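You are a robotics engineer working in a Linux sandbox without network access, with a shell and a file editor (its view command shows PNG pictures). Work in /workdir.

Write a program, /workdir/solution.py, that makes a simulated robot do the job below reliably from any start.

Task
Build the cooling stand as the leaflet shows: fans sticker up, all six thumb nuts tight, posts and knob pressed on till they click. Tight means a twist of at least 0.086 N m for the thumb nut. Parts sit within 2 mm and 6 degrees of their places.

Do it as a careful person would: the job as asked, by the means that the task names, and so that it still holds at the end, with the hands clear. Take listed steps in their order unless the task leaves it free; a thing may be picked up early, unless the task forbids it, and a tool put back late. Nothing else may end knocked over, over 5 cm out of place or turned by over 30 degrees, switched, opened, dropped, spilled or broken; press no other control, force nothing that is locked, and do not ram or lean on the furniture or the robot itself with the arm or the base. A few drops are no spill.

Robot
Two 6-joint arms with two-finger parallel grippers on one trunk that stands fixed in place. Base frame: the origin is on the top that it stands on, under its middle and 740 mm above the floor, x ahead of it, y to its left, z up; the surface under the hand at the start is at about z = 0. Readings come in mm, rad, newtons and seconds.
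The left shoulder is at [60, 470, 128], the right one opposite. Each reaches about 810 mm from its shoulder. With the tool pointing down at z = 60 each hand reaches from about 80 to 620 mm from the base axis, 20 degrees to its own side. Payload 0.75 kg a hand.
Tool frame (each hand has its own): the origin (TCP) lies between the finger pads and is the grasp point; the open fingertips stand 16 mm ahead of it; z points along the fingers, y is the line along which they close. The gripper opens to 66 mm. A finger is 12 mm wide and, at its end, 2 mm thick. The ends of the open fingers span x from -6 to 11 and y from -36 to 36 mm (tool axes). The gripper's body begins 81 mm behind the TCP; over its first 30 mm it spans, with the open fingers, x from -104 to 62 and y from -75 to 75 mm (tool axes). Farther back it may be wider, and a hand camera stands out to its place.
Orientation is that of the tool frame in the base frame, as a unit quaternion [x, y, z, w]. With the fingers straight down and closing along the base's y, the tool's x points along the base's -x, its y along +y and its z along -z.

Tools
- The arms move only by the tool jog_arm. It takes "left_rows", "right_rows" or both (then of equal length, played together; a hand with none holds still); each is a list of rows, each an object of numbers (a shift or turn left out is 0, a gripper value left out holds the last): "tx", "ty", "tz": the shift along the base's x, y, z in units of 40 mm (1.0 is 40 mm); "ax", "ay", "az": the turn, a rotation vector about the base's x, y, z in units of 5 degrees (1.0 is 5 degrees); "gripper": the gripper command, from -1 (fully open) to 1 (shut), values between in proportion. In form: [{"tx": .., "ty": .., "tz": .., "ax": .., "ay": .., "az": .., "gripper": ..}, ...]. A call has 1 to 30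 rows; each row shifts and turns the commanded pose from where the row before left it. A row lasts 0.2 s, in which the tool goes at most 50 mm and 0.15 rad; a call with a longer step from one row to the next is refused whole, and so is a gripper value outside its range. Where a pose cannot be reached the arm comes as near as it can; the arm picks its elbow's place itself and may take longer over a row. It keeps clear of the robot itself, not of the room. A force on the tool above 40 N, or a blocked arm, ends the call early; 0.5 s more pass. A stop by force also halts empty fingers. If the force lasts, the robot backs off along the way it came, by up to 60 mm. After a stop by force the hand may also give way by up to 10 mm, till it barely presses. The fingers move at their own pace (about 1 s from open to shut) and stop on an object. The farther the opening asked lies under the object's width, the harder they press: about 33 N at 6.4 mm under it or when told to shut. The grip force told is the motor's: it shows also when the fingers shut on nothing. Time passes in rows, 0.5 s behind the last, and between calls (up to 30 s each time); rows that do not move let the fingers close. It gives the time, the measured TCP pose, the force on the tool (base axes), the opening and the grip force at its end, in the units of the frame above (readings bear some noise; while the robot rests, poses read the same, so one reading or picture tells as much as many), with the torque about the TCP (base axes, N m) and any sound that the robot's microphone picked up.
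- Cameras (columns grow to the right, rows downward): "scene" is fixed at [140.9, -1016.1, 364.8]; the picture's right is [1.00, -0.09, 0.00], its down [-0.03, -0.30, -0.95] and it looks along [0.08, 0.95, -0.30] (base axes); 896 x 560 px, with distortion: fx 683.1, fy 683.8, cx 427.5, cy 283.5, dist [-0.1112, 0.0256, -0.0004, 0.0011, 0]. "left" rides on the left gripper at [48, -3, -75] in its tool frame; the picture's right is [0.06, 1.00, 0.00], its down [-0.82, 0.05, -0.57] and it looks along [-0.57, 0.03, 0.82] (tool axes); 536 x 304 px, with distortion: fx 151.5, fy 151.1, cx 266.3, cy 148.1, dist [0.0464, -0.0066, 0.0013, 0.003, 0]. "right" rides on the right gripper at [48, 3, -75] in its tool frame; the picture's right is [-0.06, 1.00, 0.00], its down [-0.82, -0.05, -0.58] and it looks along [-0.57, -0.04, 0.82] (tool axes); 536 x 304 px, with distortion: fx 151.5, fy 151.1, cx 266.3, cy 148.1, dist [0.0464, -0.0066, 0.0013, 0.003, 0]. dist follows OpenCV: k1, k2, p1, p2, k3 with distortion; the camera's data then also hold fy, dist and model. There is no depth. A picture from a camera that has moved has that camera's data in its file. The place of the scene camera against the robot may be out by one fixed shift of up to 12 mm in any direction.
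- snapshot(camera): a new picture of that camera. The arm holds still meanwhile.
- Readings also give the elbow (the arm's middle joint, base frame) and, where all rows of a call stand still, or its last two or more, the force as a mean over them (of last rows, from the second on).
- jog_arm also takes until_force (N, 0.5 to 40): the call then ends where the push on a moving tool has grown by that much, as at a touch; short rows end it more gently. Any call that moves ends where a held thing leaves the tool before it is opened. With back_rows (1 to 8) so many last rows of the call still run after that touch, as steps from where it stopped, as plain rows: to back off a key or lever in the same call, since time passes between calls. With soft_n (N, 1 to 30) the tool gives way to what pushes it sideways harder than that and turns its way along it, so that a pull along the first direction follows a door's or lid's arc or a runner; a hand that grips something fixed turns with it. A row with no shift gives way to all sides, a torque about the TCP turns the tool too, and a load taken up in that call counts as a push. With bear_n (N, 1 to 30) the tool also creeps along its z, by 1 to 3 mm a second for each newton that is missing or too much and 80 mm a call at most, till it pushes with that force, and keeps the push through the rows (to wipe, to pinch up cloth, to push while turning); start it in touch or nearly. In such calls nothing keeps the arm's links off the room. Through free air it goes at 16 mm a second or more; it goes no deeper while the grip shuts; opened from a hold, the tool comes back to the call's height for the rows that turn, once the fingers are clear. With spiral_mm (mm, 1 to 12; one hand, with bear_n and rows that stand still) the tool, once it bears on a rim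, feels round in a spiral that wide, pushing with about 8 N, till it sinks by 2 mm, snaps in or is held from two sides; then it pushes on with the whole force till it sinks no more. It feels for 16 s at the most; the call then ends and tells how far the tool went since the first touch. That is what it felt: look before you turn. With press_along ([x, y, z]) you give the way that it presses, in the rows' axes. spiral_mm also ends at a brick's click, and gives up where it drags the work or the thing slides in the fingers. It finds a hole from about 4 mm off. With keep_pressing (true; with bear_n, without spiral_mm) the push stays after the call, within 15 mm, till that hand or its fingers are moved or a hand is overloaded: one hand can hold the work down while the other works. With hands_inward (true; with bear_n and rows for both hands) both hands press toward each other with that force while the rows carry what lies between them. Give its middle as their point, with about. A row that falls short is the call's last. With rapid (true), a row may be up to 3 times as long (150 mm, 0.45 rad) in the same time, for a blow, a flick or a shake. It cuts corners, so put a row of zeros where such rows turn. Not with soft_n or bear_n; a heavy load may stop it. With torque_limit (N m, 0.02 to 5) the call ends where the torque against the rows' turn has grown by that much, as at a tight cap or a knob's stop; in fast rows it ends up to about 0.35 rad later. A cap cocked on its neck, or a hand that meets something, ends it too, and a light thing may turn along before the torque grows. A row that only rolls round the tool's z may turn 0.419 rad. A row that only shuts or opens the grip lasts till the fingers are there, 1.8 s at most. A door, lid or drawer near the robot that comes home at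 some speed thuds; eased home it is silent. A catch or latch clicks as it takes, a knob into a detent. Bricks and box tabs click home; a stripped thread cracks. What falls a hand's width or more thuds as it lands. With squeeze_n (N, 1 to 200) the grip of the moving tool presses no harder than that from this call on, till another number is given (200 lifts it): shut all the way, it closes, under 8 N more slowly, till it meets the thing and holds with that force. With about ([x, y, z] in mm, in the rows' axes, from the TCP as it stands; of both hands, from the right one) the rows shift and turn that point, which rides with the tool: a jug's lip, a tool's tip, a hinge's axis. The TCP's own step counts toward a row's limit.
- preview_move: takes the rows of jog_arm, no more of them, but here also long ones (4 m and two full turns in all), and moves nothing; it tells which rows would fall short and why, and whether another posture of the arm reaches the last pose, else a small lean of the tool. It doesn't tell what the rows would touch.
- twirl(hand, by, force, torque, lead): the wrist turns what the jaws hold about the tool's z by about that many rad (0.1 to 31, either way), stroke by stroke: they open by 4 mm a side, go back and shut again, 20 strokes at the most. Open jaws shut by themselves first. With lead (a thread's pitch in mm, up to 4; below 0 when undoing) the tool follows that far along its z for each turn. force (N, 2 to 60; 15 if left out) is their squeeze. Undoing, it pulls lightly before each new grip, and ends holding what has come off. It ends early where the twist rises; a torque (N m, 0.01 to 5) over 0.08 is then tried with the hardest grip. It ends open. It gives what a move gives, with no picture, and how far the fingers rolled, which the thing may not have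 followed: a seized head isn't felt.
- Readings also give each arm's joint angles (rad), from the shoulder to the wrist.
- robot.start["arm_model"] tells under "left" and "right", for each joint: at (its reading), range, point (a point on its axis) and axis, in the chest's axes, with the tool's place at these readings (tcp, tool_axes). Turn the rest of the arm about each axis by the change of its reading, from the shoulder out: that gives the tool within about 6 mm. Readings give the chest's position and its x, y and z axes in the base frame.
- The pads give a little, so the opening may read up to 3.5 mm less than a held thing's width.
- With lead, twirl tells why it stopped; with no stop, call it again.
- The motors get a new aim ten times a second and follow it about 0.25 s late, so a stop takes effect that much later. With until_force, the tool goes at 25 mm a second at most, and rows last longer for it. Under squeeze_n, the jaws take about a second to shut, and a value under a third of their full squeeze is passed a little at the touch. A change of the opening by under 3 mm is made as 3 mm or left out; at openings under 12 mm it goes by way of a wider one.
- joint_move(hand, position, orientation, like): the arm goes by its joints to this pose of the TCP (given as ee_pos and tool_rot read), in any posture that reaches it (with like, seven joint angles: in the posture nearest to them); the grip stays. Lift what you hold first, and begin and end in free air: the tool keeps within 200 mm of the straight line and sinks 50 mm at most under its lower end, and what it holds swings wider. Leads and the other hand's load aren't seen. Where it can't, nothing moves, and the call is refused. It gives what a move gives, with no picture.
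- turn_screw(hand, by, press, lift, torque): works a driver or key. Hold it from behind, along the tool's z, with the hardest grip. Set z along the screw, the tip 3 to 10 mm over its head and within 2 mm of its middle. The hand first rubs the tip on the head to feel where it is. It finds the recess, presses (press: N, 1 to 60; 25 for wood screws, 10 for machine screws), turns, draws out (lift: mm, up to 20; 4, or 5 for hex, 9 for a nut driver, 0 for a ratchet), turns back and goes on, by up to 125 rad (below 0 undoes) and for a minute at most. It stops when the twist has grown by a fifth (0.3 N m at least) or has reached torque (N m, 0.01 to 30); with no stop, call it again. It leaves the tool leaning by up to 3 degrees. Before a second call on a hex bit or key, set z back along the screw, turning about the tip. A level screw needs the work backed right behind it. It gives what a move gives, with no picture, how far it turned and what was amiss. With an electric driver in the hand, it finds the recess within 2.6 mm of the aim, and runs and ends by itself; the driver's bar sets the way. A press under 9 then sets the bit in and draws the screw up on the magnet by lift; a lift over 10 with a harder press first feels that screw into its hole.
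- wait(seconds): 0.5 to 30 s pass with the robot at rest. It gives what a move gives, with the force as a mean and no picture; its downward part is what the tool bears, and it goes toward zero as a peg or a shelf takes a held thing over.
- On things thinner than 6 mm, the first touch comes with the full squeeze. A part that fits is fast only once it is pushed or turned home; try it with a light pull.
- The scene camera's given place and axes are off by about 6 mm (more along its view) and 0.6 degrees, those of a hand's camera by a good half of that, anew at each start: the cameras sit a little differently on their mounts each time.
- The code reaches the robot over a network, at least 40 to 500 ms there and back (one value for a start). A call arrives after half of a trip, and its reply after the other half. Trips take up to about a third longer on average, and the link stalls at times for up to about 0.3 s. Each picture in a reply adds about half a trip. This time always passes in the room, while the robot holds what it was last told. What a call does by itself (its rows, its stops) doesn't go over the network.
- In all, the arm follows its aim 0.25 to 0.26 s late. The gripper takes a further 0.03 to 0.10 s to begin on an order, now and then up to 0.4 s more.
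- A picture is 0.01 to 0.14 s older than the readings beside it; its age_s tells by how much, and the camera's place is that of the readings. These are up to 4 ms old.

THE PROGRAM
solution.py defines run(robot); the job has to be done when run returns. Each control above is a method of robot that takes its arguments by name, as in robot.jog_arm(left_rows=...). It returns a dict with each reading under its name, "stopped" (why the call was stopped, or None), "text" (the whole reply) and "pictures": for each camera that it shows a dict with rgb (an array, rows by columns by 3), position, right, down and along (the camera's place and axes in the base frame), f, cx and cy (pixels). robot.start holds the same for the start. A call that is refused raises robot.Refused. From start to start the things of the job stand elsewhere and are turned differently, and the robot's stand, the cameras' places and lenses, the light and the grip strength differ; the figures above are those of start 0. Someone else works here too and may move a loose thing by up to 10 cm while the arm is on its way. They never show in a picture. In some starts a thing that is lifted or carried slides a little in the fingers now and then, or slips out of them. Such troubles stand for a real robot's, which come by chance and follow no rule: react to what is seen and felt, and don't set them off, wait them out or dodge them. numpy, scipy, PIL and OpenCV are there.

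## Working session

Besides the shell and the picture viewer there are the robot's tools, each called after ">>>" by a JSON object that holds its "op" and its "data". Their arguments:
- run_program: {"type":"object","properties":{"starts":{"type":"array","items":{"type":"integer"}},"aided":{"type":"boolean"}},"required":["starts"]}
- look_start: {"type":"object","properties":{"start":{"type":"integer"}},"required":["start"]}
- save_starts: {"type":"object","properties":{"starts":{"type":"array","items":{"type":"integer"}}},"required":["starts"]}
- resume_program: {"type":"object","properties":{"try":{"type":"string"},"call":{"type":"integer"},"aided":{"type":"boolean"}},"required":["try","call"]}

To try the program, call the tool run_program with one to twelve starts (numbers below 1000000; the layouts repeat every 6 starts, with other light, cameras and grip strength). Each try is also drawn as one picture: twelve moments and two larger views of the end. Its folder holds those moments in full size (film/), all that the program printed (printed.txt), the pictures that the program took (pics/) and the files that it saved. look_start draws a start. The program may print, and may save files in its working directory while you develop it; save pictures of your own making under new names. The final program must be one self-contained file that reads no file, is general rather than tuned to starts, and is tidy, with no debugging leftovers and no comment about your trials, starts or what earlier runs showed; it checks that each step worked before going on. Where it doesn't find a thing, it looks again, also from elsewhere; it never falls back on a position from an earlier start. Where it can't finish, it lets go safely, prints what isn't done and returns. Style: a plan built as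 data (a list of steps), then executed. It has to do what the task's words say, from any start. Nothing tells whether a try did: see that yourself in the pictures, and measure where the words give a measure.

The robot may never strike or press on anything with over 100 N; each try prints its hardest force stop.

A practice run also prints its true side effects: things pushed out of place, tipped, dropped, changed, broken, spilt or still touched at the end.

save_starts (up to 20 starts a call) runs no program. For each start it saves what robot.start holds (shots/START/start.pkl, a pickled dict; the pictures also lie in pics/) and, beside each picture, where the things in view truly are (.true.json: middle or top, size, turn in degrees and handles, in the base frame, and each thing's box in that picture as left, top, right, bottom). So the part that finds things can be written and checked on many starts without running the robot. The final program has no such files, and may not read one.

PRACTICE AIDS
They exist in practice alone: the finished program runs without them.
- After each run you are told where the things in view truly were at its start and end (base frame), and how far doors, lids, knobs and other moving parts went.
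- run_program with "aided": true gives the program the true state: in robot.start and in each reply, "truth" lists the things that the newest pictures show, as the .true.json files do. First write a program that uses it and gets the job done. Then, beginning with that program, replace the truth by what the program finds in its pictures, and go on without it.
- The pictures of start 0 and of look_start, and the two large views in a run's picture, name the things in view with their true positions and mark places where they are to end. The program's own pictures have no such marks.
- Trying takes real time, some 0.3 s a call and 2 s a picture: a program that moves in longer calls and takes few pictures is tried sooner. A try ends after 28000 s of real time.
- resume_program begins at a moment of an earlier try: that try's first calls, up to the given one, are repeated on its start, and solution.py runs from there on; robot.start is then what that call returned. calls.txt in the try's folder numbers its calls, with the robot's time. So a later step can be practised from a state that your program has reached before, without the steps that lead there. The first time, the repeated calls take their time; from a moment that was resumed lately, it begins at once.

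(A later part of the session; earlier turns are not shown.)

```bash
cd /workdir && sed -n 1180,1863p solution.py
```

```text
class Bench:
    """What is known of the table: the base, the parts that lie about and the steps that are built."""

    def __init__(self, shoulders):
        self.shoulders = shoulders
        self.base = None
        self.loose = []
        self.built = []
        self.rails = []  # the stretches of the guards' rails that lie bare

    def seat(self, step):
        return self.base @ frame(step.seat)

    def under_base(self, place):
        return gap_to(np.r_[place, 0][None], self.base, PLATE_HALF, True)[0] < 0

    def without_built(self, picture, base):
        return picture.without([step.kind.corners(base @ frame(step.seat)) for step in self.built])

    def without_alike(self, picture, kind):
        """A copy of the picture in which the known things that may have this kind's colour are hidden."""
        known = [(step.kind, self.seat(step)) for step in self.built] + [(part.kind, part.pose) for part in self.loose]
        vents = [apply(self.base, rows[:, :3]) for rows in VENT_EDGES if kind.colour == "black"]
        return picture.without(vents + [other.corners(pose) for other, pose in known
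                                        if other is kind or other.square and kind.square])

    def fit_base(self, picture, guess, spread, reaches):
        return fit_edges([(self.without_built(picture, guess), picture.gray)], base_edges, guess,
                         (spread, spread, 0.5, 0.002, 0.002, spread / 150), reaches)

    def enter(self, part):
        """Lists a part as loose, unless a better sighting tells of something else at its place."""
        rivals = [other for other in self.loose if other.overlaps(part)]
        if all(part.support / part.distance > other.support / other.distance for other in rivals):
            self.loose = [other for other in self.loose if other not in rivals] + [part]

    def note(self, picture, centre, reach):
        for part in find_parts(self.without_built(picture, self.base), KINDS, centre, reach):
            if not self.under_base(part.place):
                self.enter(part)

    def see_again(self, picture, part):
        """Brings a part's pose and its surroundings up to date; tells whether it is still there."""
        self.loose.remove(part)
        fit = fit_lying(picture, part.kind, part.pose)
        if fit.support > 0.5:
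            part.pose, part.distance = fit.pose, 1.0
            self.loose.append(part)
        self.note(picture, part.place, 140)
        part.distance = norm(part.pose[:3, 3] - picture.pose[:3, 3])
        return part in self.loose

    def gaps(self, points, ignored=None):
        """How near the points come to each thing but the table and the ignored part."""
        bodies = [(self.base, PLATE_HALF, True), (frame((0, 0, 400)), 45, False)]
        for shoulder in self.shoulders:
            bodies += [(frame(shoulder * (1, 1, 0) + height * UP), radius, False)
                       for radius, height in ((100, 20), (62, 400))]
        bodies += [(self.base @ frame(stud + STUD_HEIGHT * UP), 2, False) for stud in STUDS]
        bodies += [(self.base @ frame(peg + PEG_HEIGHT * UP), 4, False) for peg in PEGS + [SHAFT]]
        bodies += [(self.seat(step), step.kind.width / 2, step.kind.square) for step in self.built]
        bodies += [part.body for part in self.loose if part is not ignored]
        bodies += [(pose, RAILS_HALF, True) for pose in self.rails]
        laid_out = ignored.place[0] + ignored.kind.width / 2 + 20 if ignored and not ignored.astray else 0
        easel = (max(EASEL_FOOT, laid_out) - points[:, 0]) * np.sin(60 * DEG) + points[:, 2] * np.cos(60 * DEG)
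        easel = np.maximum(easel, points[:, 1] - EASEL_END)
        return np.array([easel.min()] + [gap_to(points, *body).min() for body in bodies])

    def could_be_new(self, part):
        """Whether a stray part is none of the known ones, nor lies inside anything built."""
        built = [Sighting(step.kind, self.seat(step)) for step in self.built]
        solids = [(self.base, PLATE_HALF, True)] + [other.body for other in built]
        corners = part.kind.corners(part.pose)
        points = np.vstack([corners, (corners + part.middle) / 2])
        return (all(norm(other.middle - part.middle) > 7 for other in built + self.loose if other.kind is part.kind)
                and points[:, 2].min() > -6 and all(gap_to(points, *solid).min() > -6 for solid in solids))

    def enter_stray(self, parts):
        """Lists the first of these sightings that can be a part not yet known; tells whether one could."""
        part = next(filter(self.could_be_new, parts), None)
        if part:
            self.loose = [other for other in self.loose if not other.overlaps(part)] + [part]
        return bool(part)


# ---------------------------------------------------------------------------- the plan

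@dataclass(frozen=True, eq=False)
class Step:
    name: str
    actions: tuple  # the builder's methods that carry it out and check it
    kind: Kind = None
    seat: np.ndarray = None  # where the middle of the part's top face ends, in the base's frame
    pin: float = 0.0  # the height of the stud or peg that it goes over
    play: float = 0.0  # how far it slides down that pin


def make_plan():
    plan = [Step("parking the arms", ("withdraw",)), Step("finding the base", ("find_base",)),
            Step("finding the parts", ("survey",))]
    top = 0.0
    for kind in (FILTER, FAN, GUARD):
        plan += [Step(f"{kind.name} {number}", ("put_on", "check"), kind, station + (top + kind.height) * UP,
                      STUD_HEIGHT, STUD_HEIGHT - top) for number, station in enumerate(STATIONS, 1)]
        top += kind.height
    for kind, fasten, places, floor, pin, play in ((NUT, ("screw_down", "pull_tight"), STUDS, top, STUD_HEIGHT, 4),
                                                   (POST, ("press_home",), PEGS, 0, PEG_HEIGHT, 8.5),
                                                   (KNOB, ("press_home",), [SHAFT], 0, PEG_HEIGHT, 8.5)):
        plan += [Step(f"{kind.name} {number}", ("put_on", *fasten, "check"), kind,
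                      place + (floor + kind.height) * UP, pin, play) for number, place in enumerate(places, 1)]
    return plan + [Step("taking the hands away", ("withdraw",))]


# Views of the base: the point on it (x, y), the camera's distance, its yaw, pitch and roll in degrees.
CALIBRATION_VIEWS = [
    (0, 10, 250, 0, -8, 0), (0, 10, 230, 35, 0, 8), (40, 10, 200, 60, -10, -10), (-60, 10, 190, 20, 18, 0),
    (-70, 10, 190, -25, 0, 18), (0, 10, 200, -55, -5, 0), (70, 10, 190, -25, 15, -15),
    (80, 10, 180, 15, -22, -5), (0, 10, 175, 0, 5, 22), (-20, 10, 175, 10, -25, 0),
    (0, 10, 175, 0, 20, -15), (0, 10, 260, 10, 10, 0)]
ENOUGH_VIEWS = 7
# The points of the table from which it is searched for parts.
SURVEY_POINTS = [(260, -480), (410, -480), (420, -350), (300, -380), (190, -330), (150, -200), (410, -210),
                 (410, -80), (280, -60), (150, -70), (210, 70), (370, 60), (460, 90)]
# Views of a place where a part has gone astray, from above and aslant: the camera's yaw and pitch in degrees.
WIDE_VIEWS = [(0, 0), (70, -10), (-70, -10)]
SLANT_VIEWS = [(-125, 25), (-60, 25), (0, 25), (60, 25), (125, 25), (0, -45)]
TAKING_LEAN, SETTING_LEAN = 53 * DEG, 42 * DEG  # how far the hand may lean over the table
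PAD_MIDDLE = 1.5  # along the tool's x
NUT_TWIST = 0.13  # N m, over the least that counts as tight
WIND = 2.7  # the wrist turns a nut from this far one way to this far the other way


def viewing(target, distance, yaw, pitch=0.0, roll=0.0):
    """The tool pose whose camera has the target in the part of its picture clear of the fingers."""
    pose = pointing_down((0, 0, 0), yaw, pitch, roll)
    return frame(target - apply(pose, (48 - 0.26 * distance, 0, -75 + 0.966 * distance)), pose[:3, :3])


def holding(kind, pitch=0.0, shift=0.0):
    """The tool's pose in a part's frame when it holds the part, shift off its middle along x."""
    axes = pointing_down((0, 0, 0), 0, pitch)[:3, :3]
    depth = kind.grip_depth - 5 * abs(np.sin(pitch))
    below = 0.6 * depth if abs(pitch) < 60 * DEG else kind.height / 2
    return frame((shift, 0, -below) - axes @ (PAD_MIDDLE, 0, TIP - 0.4 * depth), axes)


class PinSearch:
    """Where a pin may lie against the place where it was seen, given where it was not felt."""

    def __init__(self):
        span = np.arange(-4, 4.1, 0.25)
        self.places = plane_grid(span, span, 0)
        distance = norm(self.places, axis=-1)
        self.belief = np.exp(-0.5 * (distance / 0.6) ** 2) + 0.08 * np.exp(-0.5 * (distance / 1.6) ** 2)

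    def best(self):
        return self.places.reshape(-1, 3)[cv2.GaussianBlur(self.belief, (0, 0), 2.4).argmax()]

    def missed(self, offset):
        self.belief *= 1 - 0.85 * np.exp(-(norm(self.places[..., :2] - offset[:2], axis=-1) / 0.9) ** 4)


# ---------------------------------------------------------------------------- the builder

class Builder:
    def __init__(self, robot):
        self.left, self.right = Arm(robot, "left"), Arm(robot, "right")
        self.bench = Bench([self.left.shoulder, self.right.shoulder])
        self.middle = 0.0  # where the right fingers meet, along the tool's y
        self.surveys = 0
        self.fumbled = None  # the held part, if it has once failed to go on
        self.lost = []  # parts that have gone astray, where they were last
        self.missed = []  # tool poses at which taking a part or laying it down went wrong

    # ------------------------------------------------------------ looking

    def park(self, arm):
        rest = pointing_down((330, 0.88 * arm.shoulder[1], 270))
        if arm.tool[2, 3] > 170:
            arm.bend_elbow(arm.solve(rest))
        arm.travel(rest, 150)

    def look_at(self, arm, target, distance, yaw, pitch=0.0, roll=0.0):
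        """A picture of a point, from as nearly that way as the arm can reach; None if it cannot."""
        view = viewing(target, distance, yaw, pitch, roll)
        back = frame(target, rotation(heading(arm.bearing(target) - np.pi / 2) * 5 * DEG)) @ frame(-target)
        for _ in range(10):
            if self.bench.gaps(apply(view, hand_points(FULL_OPENING))).min() > 12 and arm.allowed(view, 120):
                arm.travel(view, 120, None if arm.held else FULL_OPENING)
                return arm.look().without([arm.held.kind.corners(arm.tool @ arm.held.pose)] if arm.held else [], 5)
            view = back @ view
        return None

    def look_round(self, arm, target, distance, views):
        return list(filter(None, [self.look_at(arm, target, distance, arm.bearing(target) + turn * DEG, pitch * DEG)
                                  for turn, pitch in views]))

    def find_base(self, _step):
        arm = self.right
        for place in ((260, -220), (260, -350), (260, -100)):
            arm.travel(viewing(np.r_[place, PLATE_Z], 300, 0, -8 * DEG), 150)
            picture = arm.look()
            fit = search_base(picture)
            if fit.support > 0.7:
                arm.calibration.add(arm.q, picture, fit)
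                self.bench.base = arm.calibration.update(level(*fit.pose[:2, 3], PLATE_Z, yaw_of(fit.pose)),
                                                         (100, 100, 1))
                return self.calibrate(arm)
        raise Failed("the base is not in sight")

    def calibrate(self, arm):
        bench, calibration, whites = self.bench, arm.calibration, []
        base_spread = (100, 100, 1) if arm is self.right else (0.1, 0.1, 0.0005)
        for x, y, distance, yaw, pitch, roll in CALIBRATION_VIEWS:
            target = apply(bench.base, (x, y, 0))
            target -= max(norm((target - arm.shoulder)[:2]) - 620, 0) * heading(arm.bearing(target))
            facing = yaw_of(bench.base) + np.pi / 2 if arm is self.right else arm.bearing(target)
            picture = self.look_at(arm, target, distance, facing + yaw * DEG, pitch * DEG, roll * DEG)
            if picture is None:
                continue
            picture = bench.without_built(picture, bench.base)
            fit = fit_edges([(picture, picture.gray)], base_edges, bench.base, [15, 15, 15, 0.08, 0.08, 0.08],
                            (7, 5, 3, 2, 1.5))
            if fit.support < 0.7:
                fit = search_base(picture)
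            if fit.support > 0.7:
                calibration.add(arm.q, picture, fit)
                bench.base = calibration.update(bench.base, base_spread)
                pixels = picture.project(apply(fit.pose, plane_grid(np.arange(-40, 41, 20), [-25], 0)))
                whites += list(sample(picture.rgb, pixels)[0][picture.shows(pixels)])
        if len(calibration.views) < ENOUGH_VIEWS:
            raise Failed(f"the {arm.side} camera does not see the base well enough")
        arm.white = arm.white * np.median(whites / np.mean(whites, 1)[:, None], 0)

    def survey(self, _step=None):
        """Looks the table over for loose parts, each time from other places."""
        arm = self.right
        turn, distance = ((0, 240), (35, 215), (-35, 270))[self.surveys % 3]
        self.surveys += 1
        for place in SURVEY_POINTS:
            picture = self.look_at(arm, np.r_[place, 0.0], distance, arm.bearing(place) + turn * DEG)
            if picture is not None:
                self.bench.note(picture, place, 220)

    def locate_base(self, picture, least_support=0.45):
        """The base's pose as this picture shows it; where little of it shows, mostly as last seen."""
        bench = self.bench
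        for spread in (3, 0.3):
            fit = bench.fit_base(picture, bench.base, spread, (5, 3, 2, 1.5))
            if fit.matched > 18:
                break
        if fit.matched + 2 < least_support * fit.seen:
            raise Failed("the base is not where it was")
        bench.base = level(*fit.pose[:2, 3], PLATE_Z, yaw_of(fit.pose))
        return fit.pose

    def find_base_again(self):
        """Looks at the whole base, which may have been moved with all that is built on it."""
        bench, known = self.bench, self.bench.base
        for distance, turn in ((260, 0), (300, 40), (300, -40)):
            picture = self.look_at(self.right, known[:3, 3], distance, yaw_of(known) + np.pi / 2 + turn * DEG)
            if picture is None:
                continue
            guesses = [known] + guess_base(picture, yaw_of(known) + np.arange(-60, 61, 6) * DEG)
            fit = max((bench.fit_base(picture, guess, 15, (9, 7, 5, 3, 2, 1.5)) for guess in guesses),
                      key=lambda fit: fit.matched)
            if fit.support > 0.7 and fit.matched > 35:
                bench.base = level(*fit.pose[:2, 3], PLATE_Z, yaw_of(fit.pose))
                return
        raise Failed("the base is not in sight")

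    def seek(self, kind, last):
        """Looks round the point where a part was last, and closely at each spot where it may lie tipped."""
        def spots(views, centre, reach):
            found = colour_spots([bench.without_alike(view, kind) for view in views], kind, centre, reach)
< truncated lines 277-374 >
...f its rails, the fingers find little room beside it
            grip = grip @ frame(-2.5 * UP)
        self.bench.loose.remove(part)
        self.lost.append(part)
        self.missed.append(over(0))
        arm.move(over(kind.grip_depth + 8))
        arm.settle(over(kind.grip_depth + 4), tolerance=0.8, tries=3, free=not part.astray)
        arm.move(over(0), step=8, free=False)
        short = np.clip(arm.tool[2, 3] - over(1)[2, 3], 0, kind.grip_depth)  # the fingers may meet what it lies on
        arm.settle(over(short * part.astray), tolerance=0.8, free=not part.astray)
        if not kind.fills(arm.grip(0)):
            raise Failed(f"the fingers did not close on the {kind.name}")
        seen = inverse(arm.tool) @ part.pose
        arm.held = Sighting(kind, pointing_down((seen[0, 3], self.middle if arm is self.right else 0, seen[2, 3]),
                                                0, np.arctan2(seen[0, 2], -seen[2, 2])))
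        self.lost.remove(part)
        self.missed = []
        if kind is GUARD and not part.astray:
            self.bench.rails.append(raised(part.pose, -kind.height))
        arm.rise(25)

    def free_spots(self, arm, kind):
        """Free spots of the table where the right arm can take a part well, the best first."""
        def cost(spot):
            reaches = [norm(spot - each.shoulder[:2]) for each in (arm, self.right)]
            rim = np.r_[spot, 0] + (kind.width / 2 + 12) * heading(np.arange(12) * np.pi / 6)
            return (0.15 * sum(max(0, reach - 545, 220 - reach) for reach in reaches)
                    + 0.01 * norm(spot - arm.tool[:2, 3]) + max(0, 20 - self.bench.gaps(rim).min()))

        return sorted(plane_grid(range(100, 420, 15), range(-520, 120, 15), 0)[..., :2].reshape(-1, 2), key=cost)[:100]

    def put_down(self, arm):
        """Sets the held part on a free spot of the table, as nearly upright as the hand can lean."""
        bench, kind, held = self.bench, arm.held.kind, arm.held.pose
        pitch, hand = np.arctan2(-held[0, 2], -held[2, 2]), hand_points(kind.opening, kind.width)
        leaning = pointing_down((0, 0, 0), 0, np.clip(pitch, -SETTING_LEAN, SETTING_LEAN))
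        corners = kind.corners(leaning @ held)
        foot = np.r_[corners.mean(0)[:2], np.vstack([corners, apply(leaning, hand)])[:, 2].min()]
        awkward = abs(pitch) > 32 * DEG
        height = kind.travel_height + 30 * awkward
        for spot, turn in itertools.product(self.free_spots(arm, kind), (0, 70, -70, 130, -130)[:1 + 4 * awkward]):
            tool = level(*spot, 0, arm.bearing(spot) + turn * DEG) @ frame(-foot) @ leaning
            fresh = all(norm((tool - other)[:2, 3]) > 40 for other in self.missed)
            if fresh and bench.gaps(apply(tool, hand)).min() > 3 + 5 * awkward and arm.allowed(tool, height):
                self.missed.append(tool)
                arm.travel(raised(tool, 15), height)
                arm.settle(raised(tool, 6), tolerance=1, tries=2)
                arm.move(raised(tool, -1), step=4, free=False)
                self.release(arm)
                self.missed = []
                (self.lost if awkward else bench.loose).append(Sighting(kind, tool @ held, 0.5, 300.0))
                return
        raise Failed(f"no room to lay the {kind.name} down")

    def relay(self, part):
        """The left arm brings a part within reach of the right one."""
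        self.park(self.right)
        if len(self.left.calibration.views) < ENOUGH_VIEWS:
            self.calibrate(self.left)
        self.pick(self.left, part)
        self.put_down(self.left)
        self.park(self.left)

    def release(self, arm):
        kind, arm.held = arm.held.kind, None
        arm.grip(kind.opening)
        arm.rise(kind.grip_depth + 12)

    def fetch(self, part):
        """The right arm takes a part, unless that first has to be brought nearer or set upright."""
        right, left = (next(self.grips(arm, part), [np.inf])[0] for arm in (self.right, self.left))
        if left + 3 < right and (right == np.inf or norm(part.place - self.right.shoulder[:2]) > 570):
            return self.relay(part)
        self.pick(self.right, part)
        held = self.right.held.pose
        if part.astray and (abs(held[0, 3]) > 9 or -held[2, 2] < np.cos(20 * DEG)):  # too awkward to work with
            self.put_down(self.right)

    # ------------------------------------------------------------ putting parts on

    def best_turn(self, step, held):
        """The part's turn against the base that leaves the hand most room at its seat."""
        arm, bench, kind = self.right, self.bench, step.kind
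        ahead = arm.bearing(bench.seat(step)[:3, 3]) - yaw_of(bench.base)

        def cost(turn):
            tool = bench.base @ level(*step.seat, turn) @ inverse(held)
            tight = 0 if kind.square else crowding(bench.gaps(apply(tool, hand_points(kind.opening))))
            return (tight + 0.05 * abs(wrapped(turn - ahead)) / DEG
                    + 100 * (arm.solve(raised(tool, 60)) is None))

        return min(np.arange(0, 360, 90 if kind.square else 10) * DEG, key=cost)

    def measure_held(self, picture):
        """Finds how the part sits in the right fingers."""
        arm = self.right
        held, pose = arm.held, arm.tool @ arm.held.pose
        if held.kind.square:
            fit = fit_part([picture], held.kind, pose, (3, 1, 2, 0.01, 0.1, 0.02), (4.5, 3.3, 2, 1.3, 0))
        else:
            fit = fit_outline(picture, held.kind, pose, (3, 0.3, 0.05, 0.003, 0.05 if held.kind is POST else 0.003))
        if fit.support < 0.3:
            raise Failed(f"the {held.kind.name} is not seen in the fingers")
        held.pose = inverse(arm.tool) @ fit.pose
        if held.kind.square:
            self.middle = held.pose[1, 3]

    def line_up(self, step):
        """Brings the held part over its pin; returns the tool's pose at which the two touch."""
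        arm, bench, kind = self.right, self.bench, step.kind
        touching = level(*step.seat[:2], step.pin + kind.height, self.best_turn(step, arm.held.pose))
        if not kind.square:
            backdrop = np.array([np.clip(step.seat[0], -100, 100), -30, 44 + kind.height])
            showing = frame(backdrop - 22 * touching[:3, 0], touching[:3, :3])
            arm.travel(bench.base @ showing @ inverse(arm.held.pose), kind.travel_height)
            self.measure_held(arm.look())
        arm.travel(raised(bench.base @ touching @ inverse(arm.held.pose), 10), kind.travel_height)
        picture = arm.look()
        if kind.square:
            self.measure_held(picture)
        picture.hide(kind.corners(arm.tool @ arm.held.pose))
        return self.locate_base(picture) @ touching @ inverse(arm.held.pose)

    def feel_in(self, step, touching):
        """Sets the part down lightly, where its pin most likely is, till it sinks over the pin."""
        arm, search = self.right, PinSearch()
        underside = apply(arm.held.pose, -step.kind.height * UP)
        top, enough = touching[2, 3], min(0.6 * step.play, 4)
        for _ in range(12):
            goal = frame(search.best() + (top - touching[2, 3]) * UP) @ touching
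            arm.settle(arm.calibration.tool(arm.swing(arm.solve(goal), 3)), underside)
            arm.follow([arm.swing(arm.q, top - depth - arm.tool[2, 3]) for depth in (0, 3)], free=False)
            height = np.inf
            while top - enough < arm.tool[2, 3] < height - 0.6:
                height = arm.tool[2, 3]
                arm.follow([arm.swing(arm.q, -3)], free=False)
            if arm.tool[2, 3] <= top - enough:
                return top
            search.missed(apply(arm.tool, underside) - apply(touching, underside))
            top = max(top, arm.tool[2, 3])
            arm.follow([arm.swing(arm.q, top + 3 - arm.tool[2, 3])], free=False)
        raise Failed(f"the {step.kind.name} does not go over its pin")

    def put_on(self, step):
        arm, bench, kind = self.right, self.bench, step.kind
        if step in bench.built:
            return
        arm.sounds = ""
        for _ in range(6):
            if arm.held:
                break
            part = self.find_part(kind)
            offset = apply(inverse(bench.seat(step)), part.pose[:3, 3])
            if norm(offset[:2]) < 3 and offset[2] < (3 if kind.square else 6.5) and not part.tipped:
                bench.loose.remove(part)
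                bench.built.append(step)
                return
            self.fetch(part)
        if not arm.held:
            raise Failed(f"the {kind.name} does not stay upright")
        touching = self.line_up(step)
        top = self.feel_in(step, touching)
        bottom = top - step.play + max(kind.grip_depth - kind.height, 0)
        arm.press(frame(arm.tool[:3, 3], touching[:3, :3]), bottom, 8 if kind.square else 0)
        if kind.square and arm.tool[2, 3] > bottom + 4:
            raise Failed(f"the {kind.name} jams on the studs")
        bench.built.append(step)
        self.release(arm)

    def take_nut(self, step, offset, afresh, wind=WIND):
        """Grips the nut on its stud with the wrist wound back, offset along the pads."""
        arm = self.right

        def wound():
            top = self.bench.seat(step)[:3, 3] + UP
            return level(*top, arm.bearing(top) + wind) @ holding(NUT) @ frame((PAD_MIDDLE - offset, 0, 0))

        if afresh or arm.adrift:
            arm.travel(raised(wound(), 22), wound()[2, 3] + 22, NUT.width + 10)
            self.locate_base(arm.look(), 0)
            arm.move(raised(wound(), 4), step=8)
        else:
            arm.follow([arm.swing(arm.q, 3)], free=False)
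            arm.roll(-wind - arm.q[5])
        arm.settle(wound(), tolerance=0.8, tries=3)
        if not NUT.fills(arm.grip(0)):
            raise Failed("the fingers did not close on the nut")
        arm.follow([arm.swing(arm.q, -1.5)], free=False)

    def screw_down(self, step):
        """Turns the nut down in long strokes, and once it bears, slowly till it stands the twist."""
        arm, bears, tight = self.right, False, NUT_TWIST
        for stroke in range(20):
            self.take_nut(step, 2.0 if bears else 0.5, stroke % 4 == 0)
            if bears:
                stopped = arm.roll(0.6, 0.05, torque_limit=tight)
            else:
                stopped = arm.roll(WIND - arm.q[5], 0.2, torque_limit=0.045)
            arm.grip(NUT.width + 10)
            if bears and "torque" in str(stopped):
                arm.rise(20)
                return
            tight = max(tight - 0.015 * bears, 0.1)
            bears = bool(stopped) and not bears
        raise Failed("the nut does not come tight")

    def pull_tight(self, step):
        """Adds brisk strokes in which the pads slide over the knurls, as the wrist tells a twist only roughly."""
        arm = self.right
        for stroke in range(2):
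            self.take_nut(step, 2.0, stroke == 0, WIND - 0.17 * (stroke + 1))
            arm.roll(0.8)
            arm.grip(NUT.width + 10)
        arm.rise(20)
        if "crack" in arm.sounds:
            raise Failed("the thread has stripped")

    def press_home(self, step):
        """Presses on the part's top with the shut fingertips till it snaps home."""
        arm = self.right
        if "snap" in arm.sounds:
            return
        top = self.bench.seat(step)[:3, 3]
        tool = pointing_down(top, arm.bearing(top)) @ frame((-2.5, 0, -TIP))
        arm.travel(raised(tool, 12), tool[2, 3] + 12, 0)
        arm.grip(0)
        arm.settle(raised(tool, 5), tolerance=0.8)
        arm.press(tool, tool[2, 3] - 4, 32)
        arm.rise(15)
        if "snap" not in arm.sounds:
            raise Failed(f"the {step.kind.name} did not click")

    def check(self, step):
        """Makes sure in a picture that the part sits at its place."""
        arm, bench, kind = self.right, self.bench, step.kind
        top = bench.seat(step)[:3, 3]
        picture = self.look_at(arm, top, 140, arm.bearing(top))
        if picture is None:
            raise Failed(f"the {kind.name}'s place cannot be looked at")
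        seat = self.locate_base(picture) @ frame(step.seat)
        fit = fit_part([picture], kind, seat, (0.4, 0.4, 3, 0.03, 0.03, 0.02), (4, 3, 2, 0))
        high = fit.pose[2, 3] > seat[2, 3] + 4
        if fit.support < (0.6 if kind.square else 0.3) or high and kind.square:
            bench.built.remove(step)
            self.lost.append(Sighting(kind, seat))
            raise Failed(f"the {kind.name} is not at its place")
        if high:
            raise Failed(f"the {kind.name} stands too high")

    # ------------------------------------------------------------ when something goes wrong

    def lift_clear(self):
        """Notes what has left the fingers, and lifts the hands over all that is on the table."""
        for arm in (self.left, self.right):
            if arm.held and not arm.held.kind.fills(arm.opening):
                self.lost.append(Sighting(arm.held.kind, arm.tool @ arm.held.pose))
                arm.held = None
            if arm.tool[2, 3] < TRAVEL_Z + TIP:
                if not arm.held:
                    arm.grip(min(arm.opening + 12, FULL_OPENING))
                arm.rise(TRAVEL_Z + TIP + 10 - arm.tool[2, 3])

    def recover(self):
        """Gets ready to try a step again; a part that twice would not go on is gripped afresh."""
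        self.lift_clear()
        if self.left.held:
            self.put_down(self.left)
        if self.left.tool[1, 3] < 300:
            self.park(self.left)
        if len(self.right.calibration.views) >= ENOUGH_VIEWS:
            self.find_base_again()
        if self.right.held and self.right.held is self.fumbled:
            self.put_down(self.right)
        self.fumbled = self.right.held

    def withdraw(self, _step=None):
        """Lays down whatever is held and takes both hands away."""
        self.lift_clear()
        for arm in (self.left, self.right):
            if arm.held:
                self.put_down(arm)
            self.park(arm)


# ---------------------------------------------------------------------------- carrying out the plan

ATTEMPTS = 10


def carry_out(builder, step):
    """Tries a step till it works, whatever goes wrong in it; tells whether it did."""
    for attempt in range(ATTEMPTS):
        try:
            if attempt:
                builder.recover()
            for action in step.actions:
                getattr(builder, action)(step)
            return True
        except Exception as trouble:
            print(f"{step.name}: {trouble}")
    return False


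def run(robot):
    builder, plan = Builder(robot), make_plan()
    for number, step in enumerate(plan):
        if not carry_out(builder, step):
            carry_out(builder, plan[-1])
            print("Not done:", ", ".join(undone.name for undone in plan[number:] if undone.kind) or step.name)
            return
    print("The cooling stand is built.")
```

```bash
cd /workdir && sed -n 104,124p runs/041_start85/trace.txt | cut -c1-220; cmp solution.py dev/final_042.py && echo same
```

```text
   grip 321 0 -> 49.0 26.5 tool [ 345.05 -429.02   20.71]
   took 321 [-0.    0.02 -0.   -0.01 -0.    0.2 ]
  FAILED 323 finger guard 1: the right arm stopped: stopped in row 17 (right hand): the held thing left the tool; the commanded pose is now the measured one
   grip 324 12.0 -> 12.2 0.1 tool [ 279.72 -188.61  108.58]
   base again 0.95 142 [ 252.46 -206.46   28.06   -0.01    0.    -87.01]
   sought 339 [ 278.69 -189.94] [array([ 284.69, -243.94,   46.  ]), array([ 161.69, -321.94,   74.  ])]
   entered 0.77 [ 283.62 -259.28   30.13   -1.15    1.19    5.73]
  grasp right finger guard [ 283.62 -259.28   30.13] spin 52 pitch 0 x -18
   again 0.86 [ 283.7  -259.17   30.42    0.14    1.5    96.04]
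  grasp right finger guard [ 283.7  -259.17   30.42] spin 53 pitch 0 x -18
   again 0.84 [ 283.68 -259.47   30.86    0.33    1.03   96.21]
   settle 347 0.45 dz 0.11 lean [-0.14  0.04 -0.01]
   settle 348 0.79 dz 1.0 lean [-0.01  0.36 -0.05]
   grip 349 0 -> 49.0 25.7 tool [ 286.39 -275.93   44.87]
   took 349 [ 0.   -0.3   0.   -0.29 -0.    0.05]
   settle 353 0.64 dz -0.59 lean [-0.12  0.14 -0.28]
   grip 355 66 -> 65.9 0.1 tool [ 111.61 -265.7    16.62]
  grasp right finger guard [ 262.02 -418.9    11.97] spin -21 pitch 0 x 2
   again 0.95 [ 262.   -418.65   11.97    0.01    0.11   -6.65]
  grasp right finger guard [ 262.   -418.65   11.97] spin -21 pitch 0 x 2
   again 0.99 [ 262.18 -418.75   12.06    0.05    0.29   -6.74]
same
```

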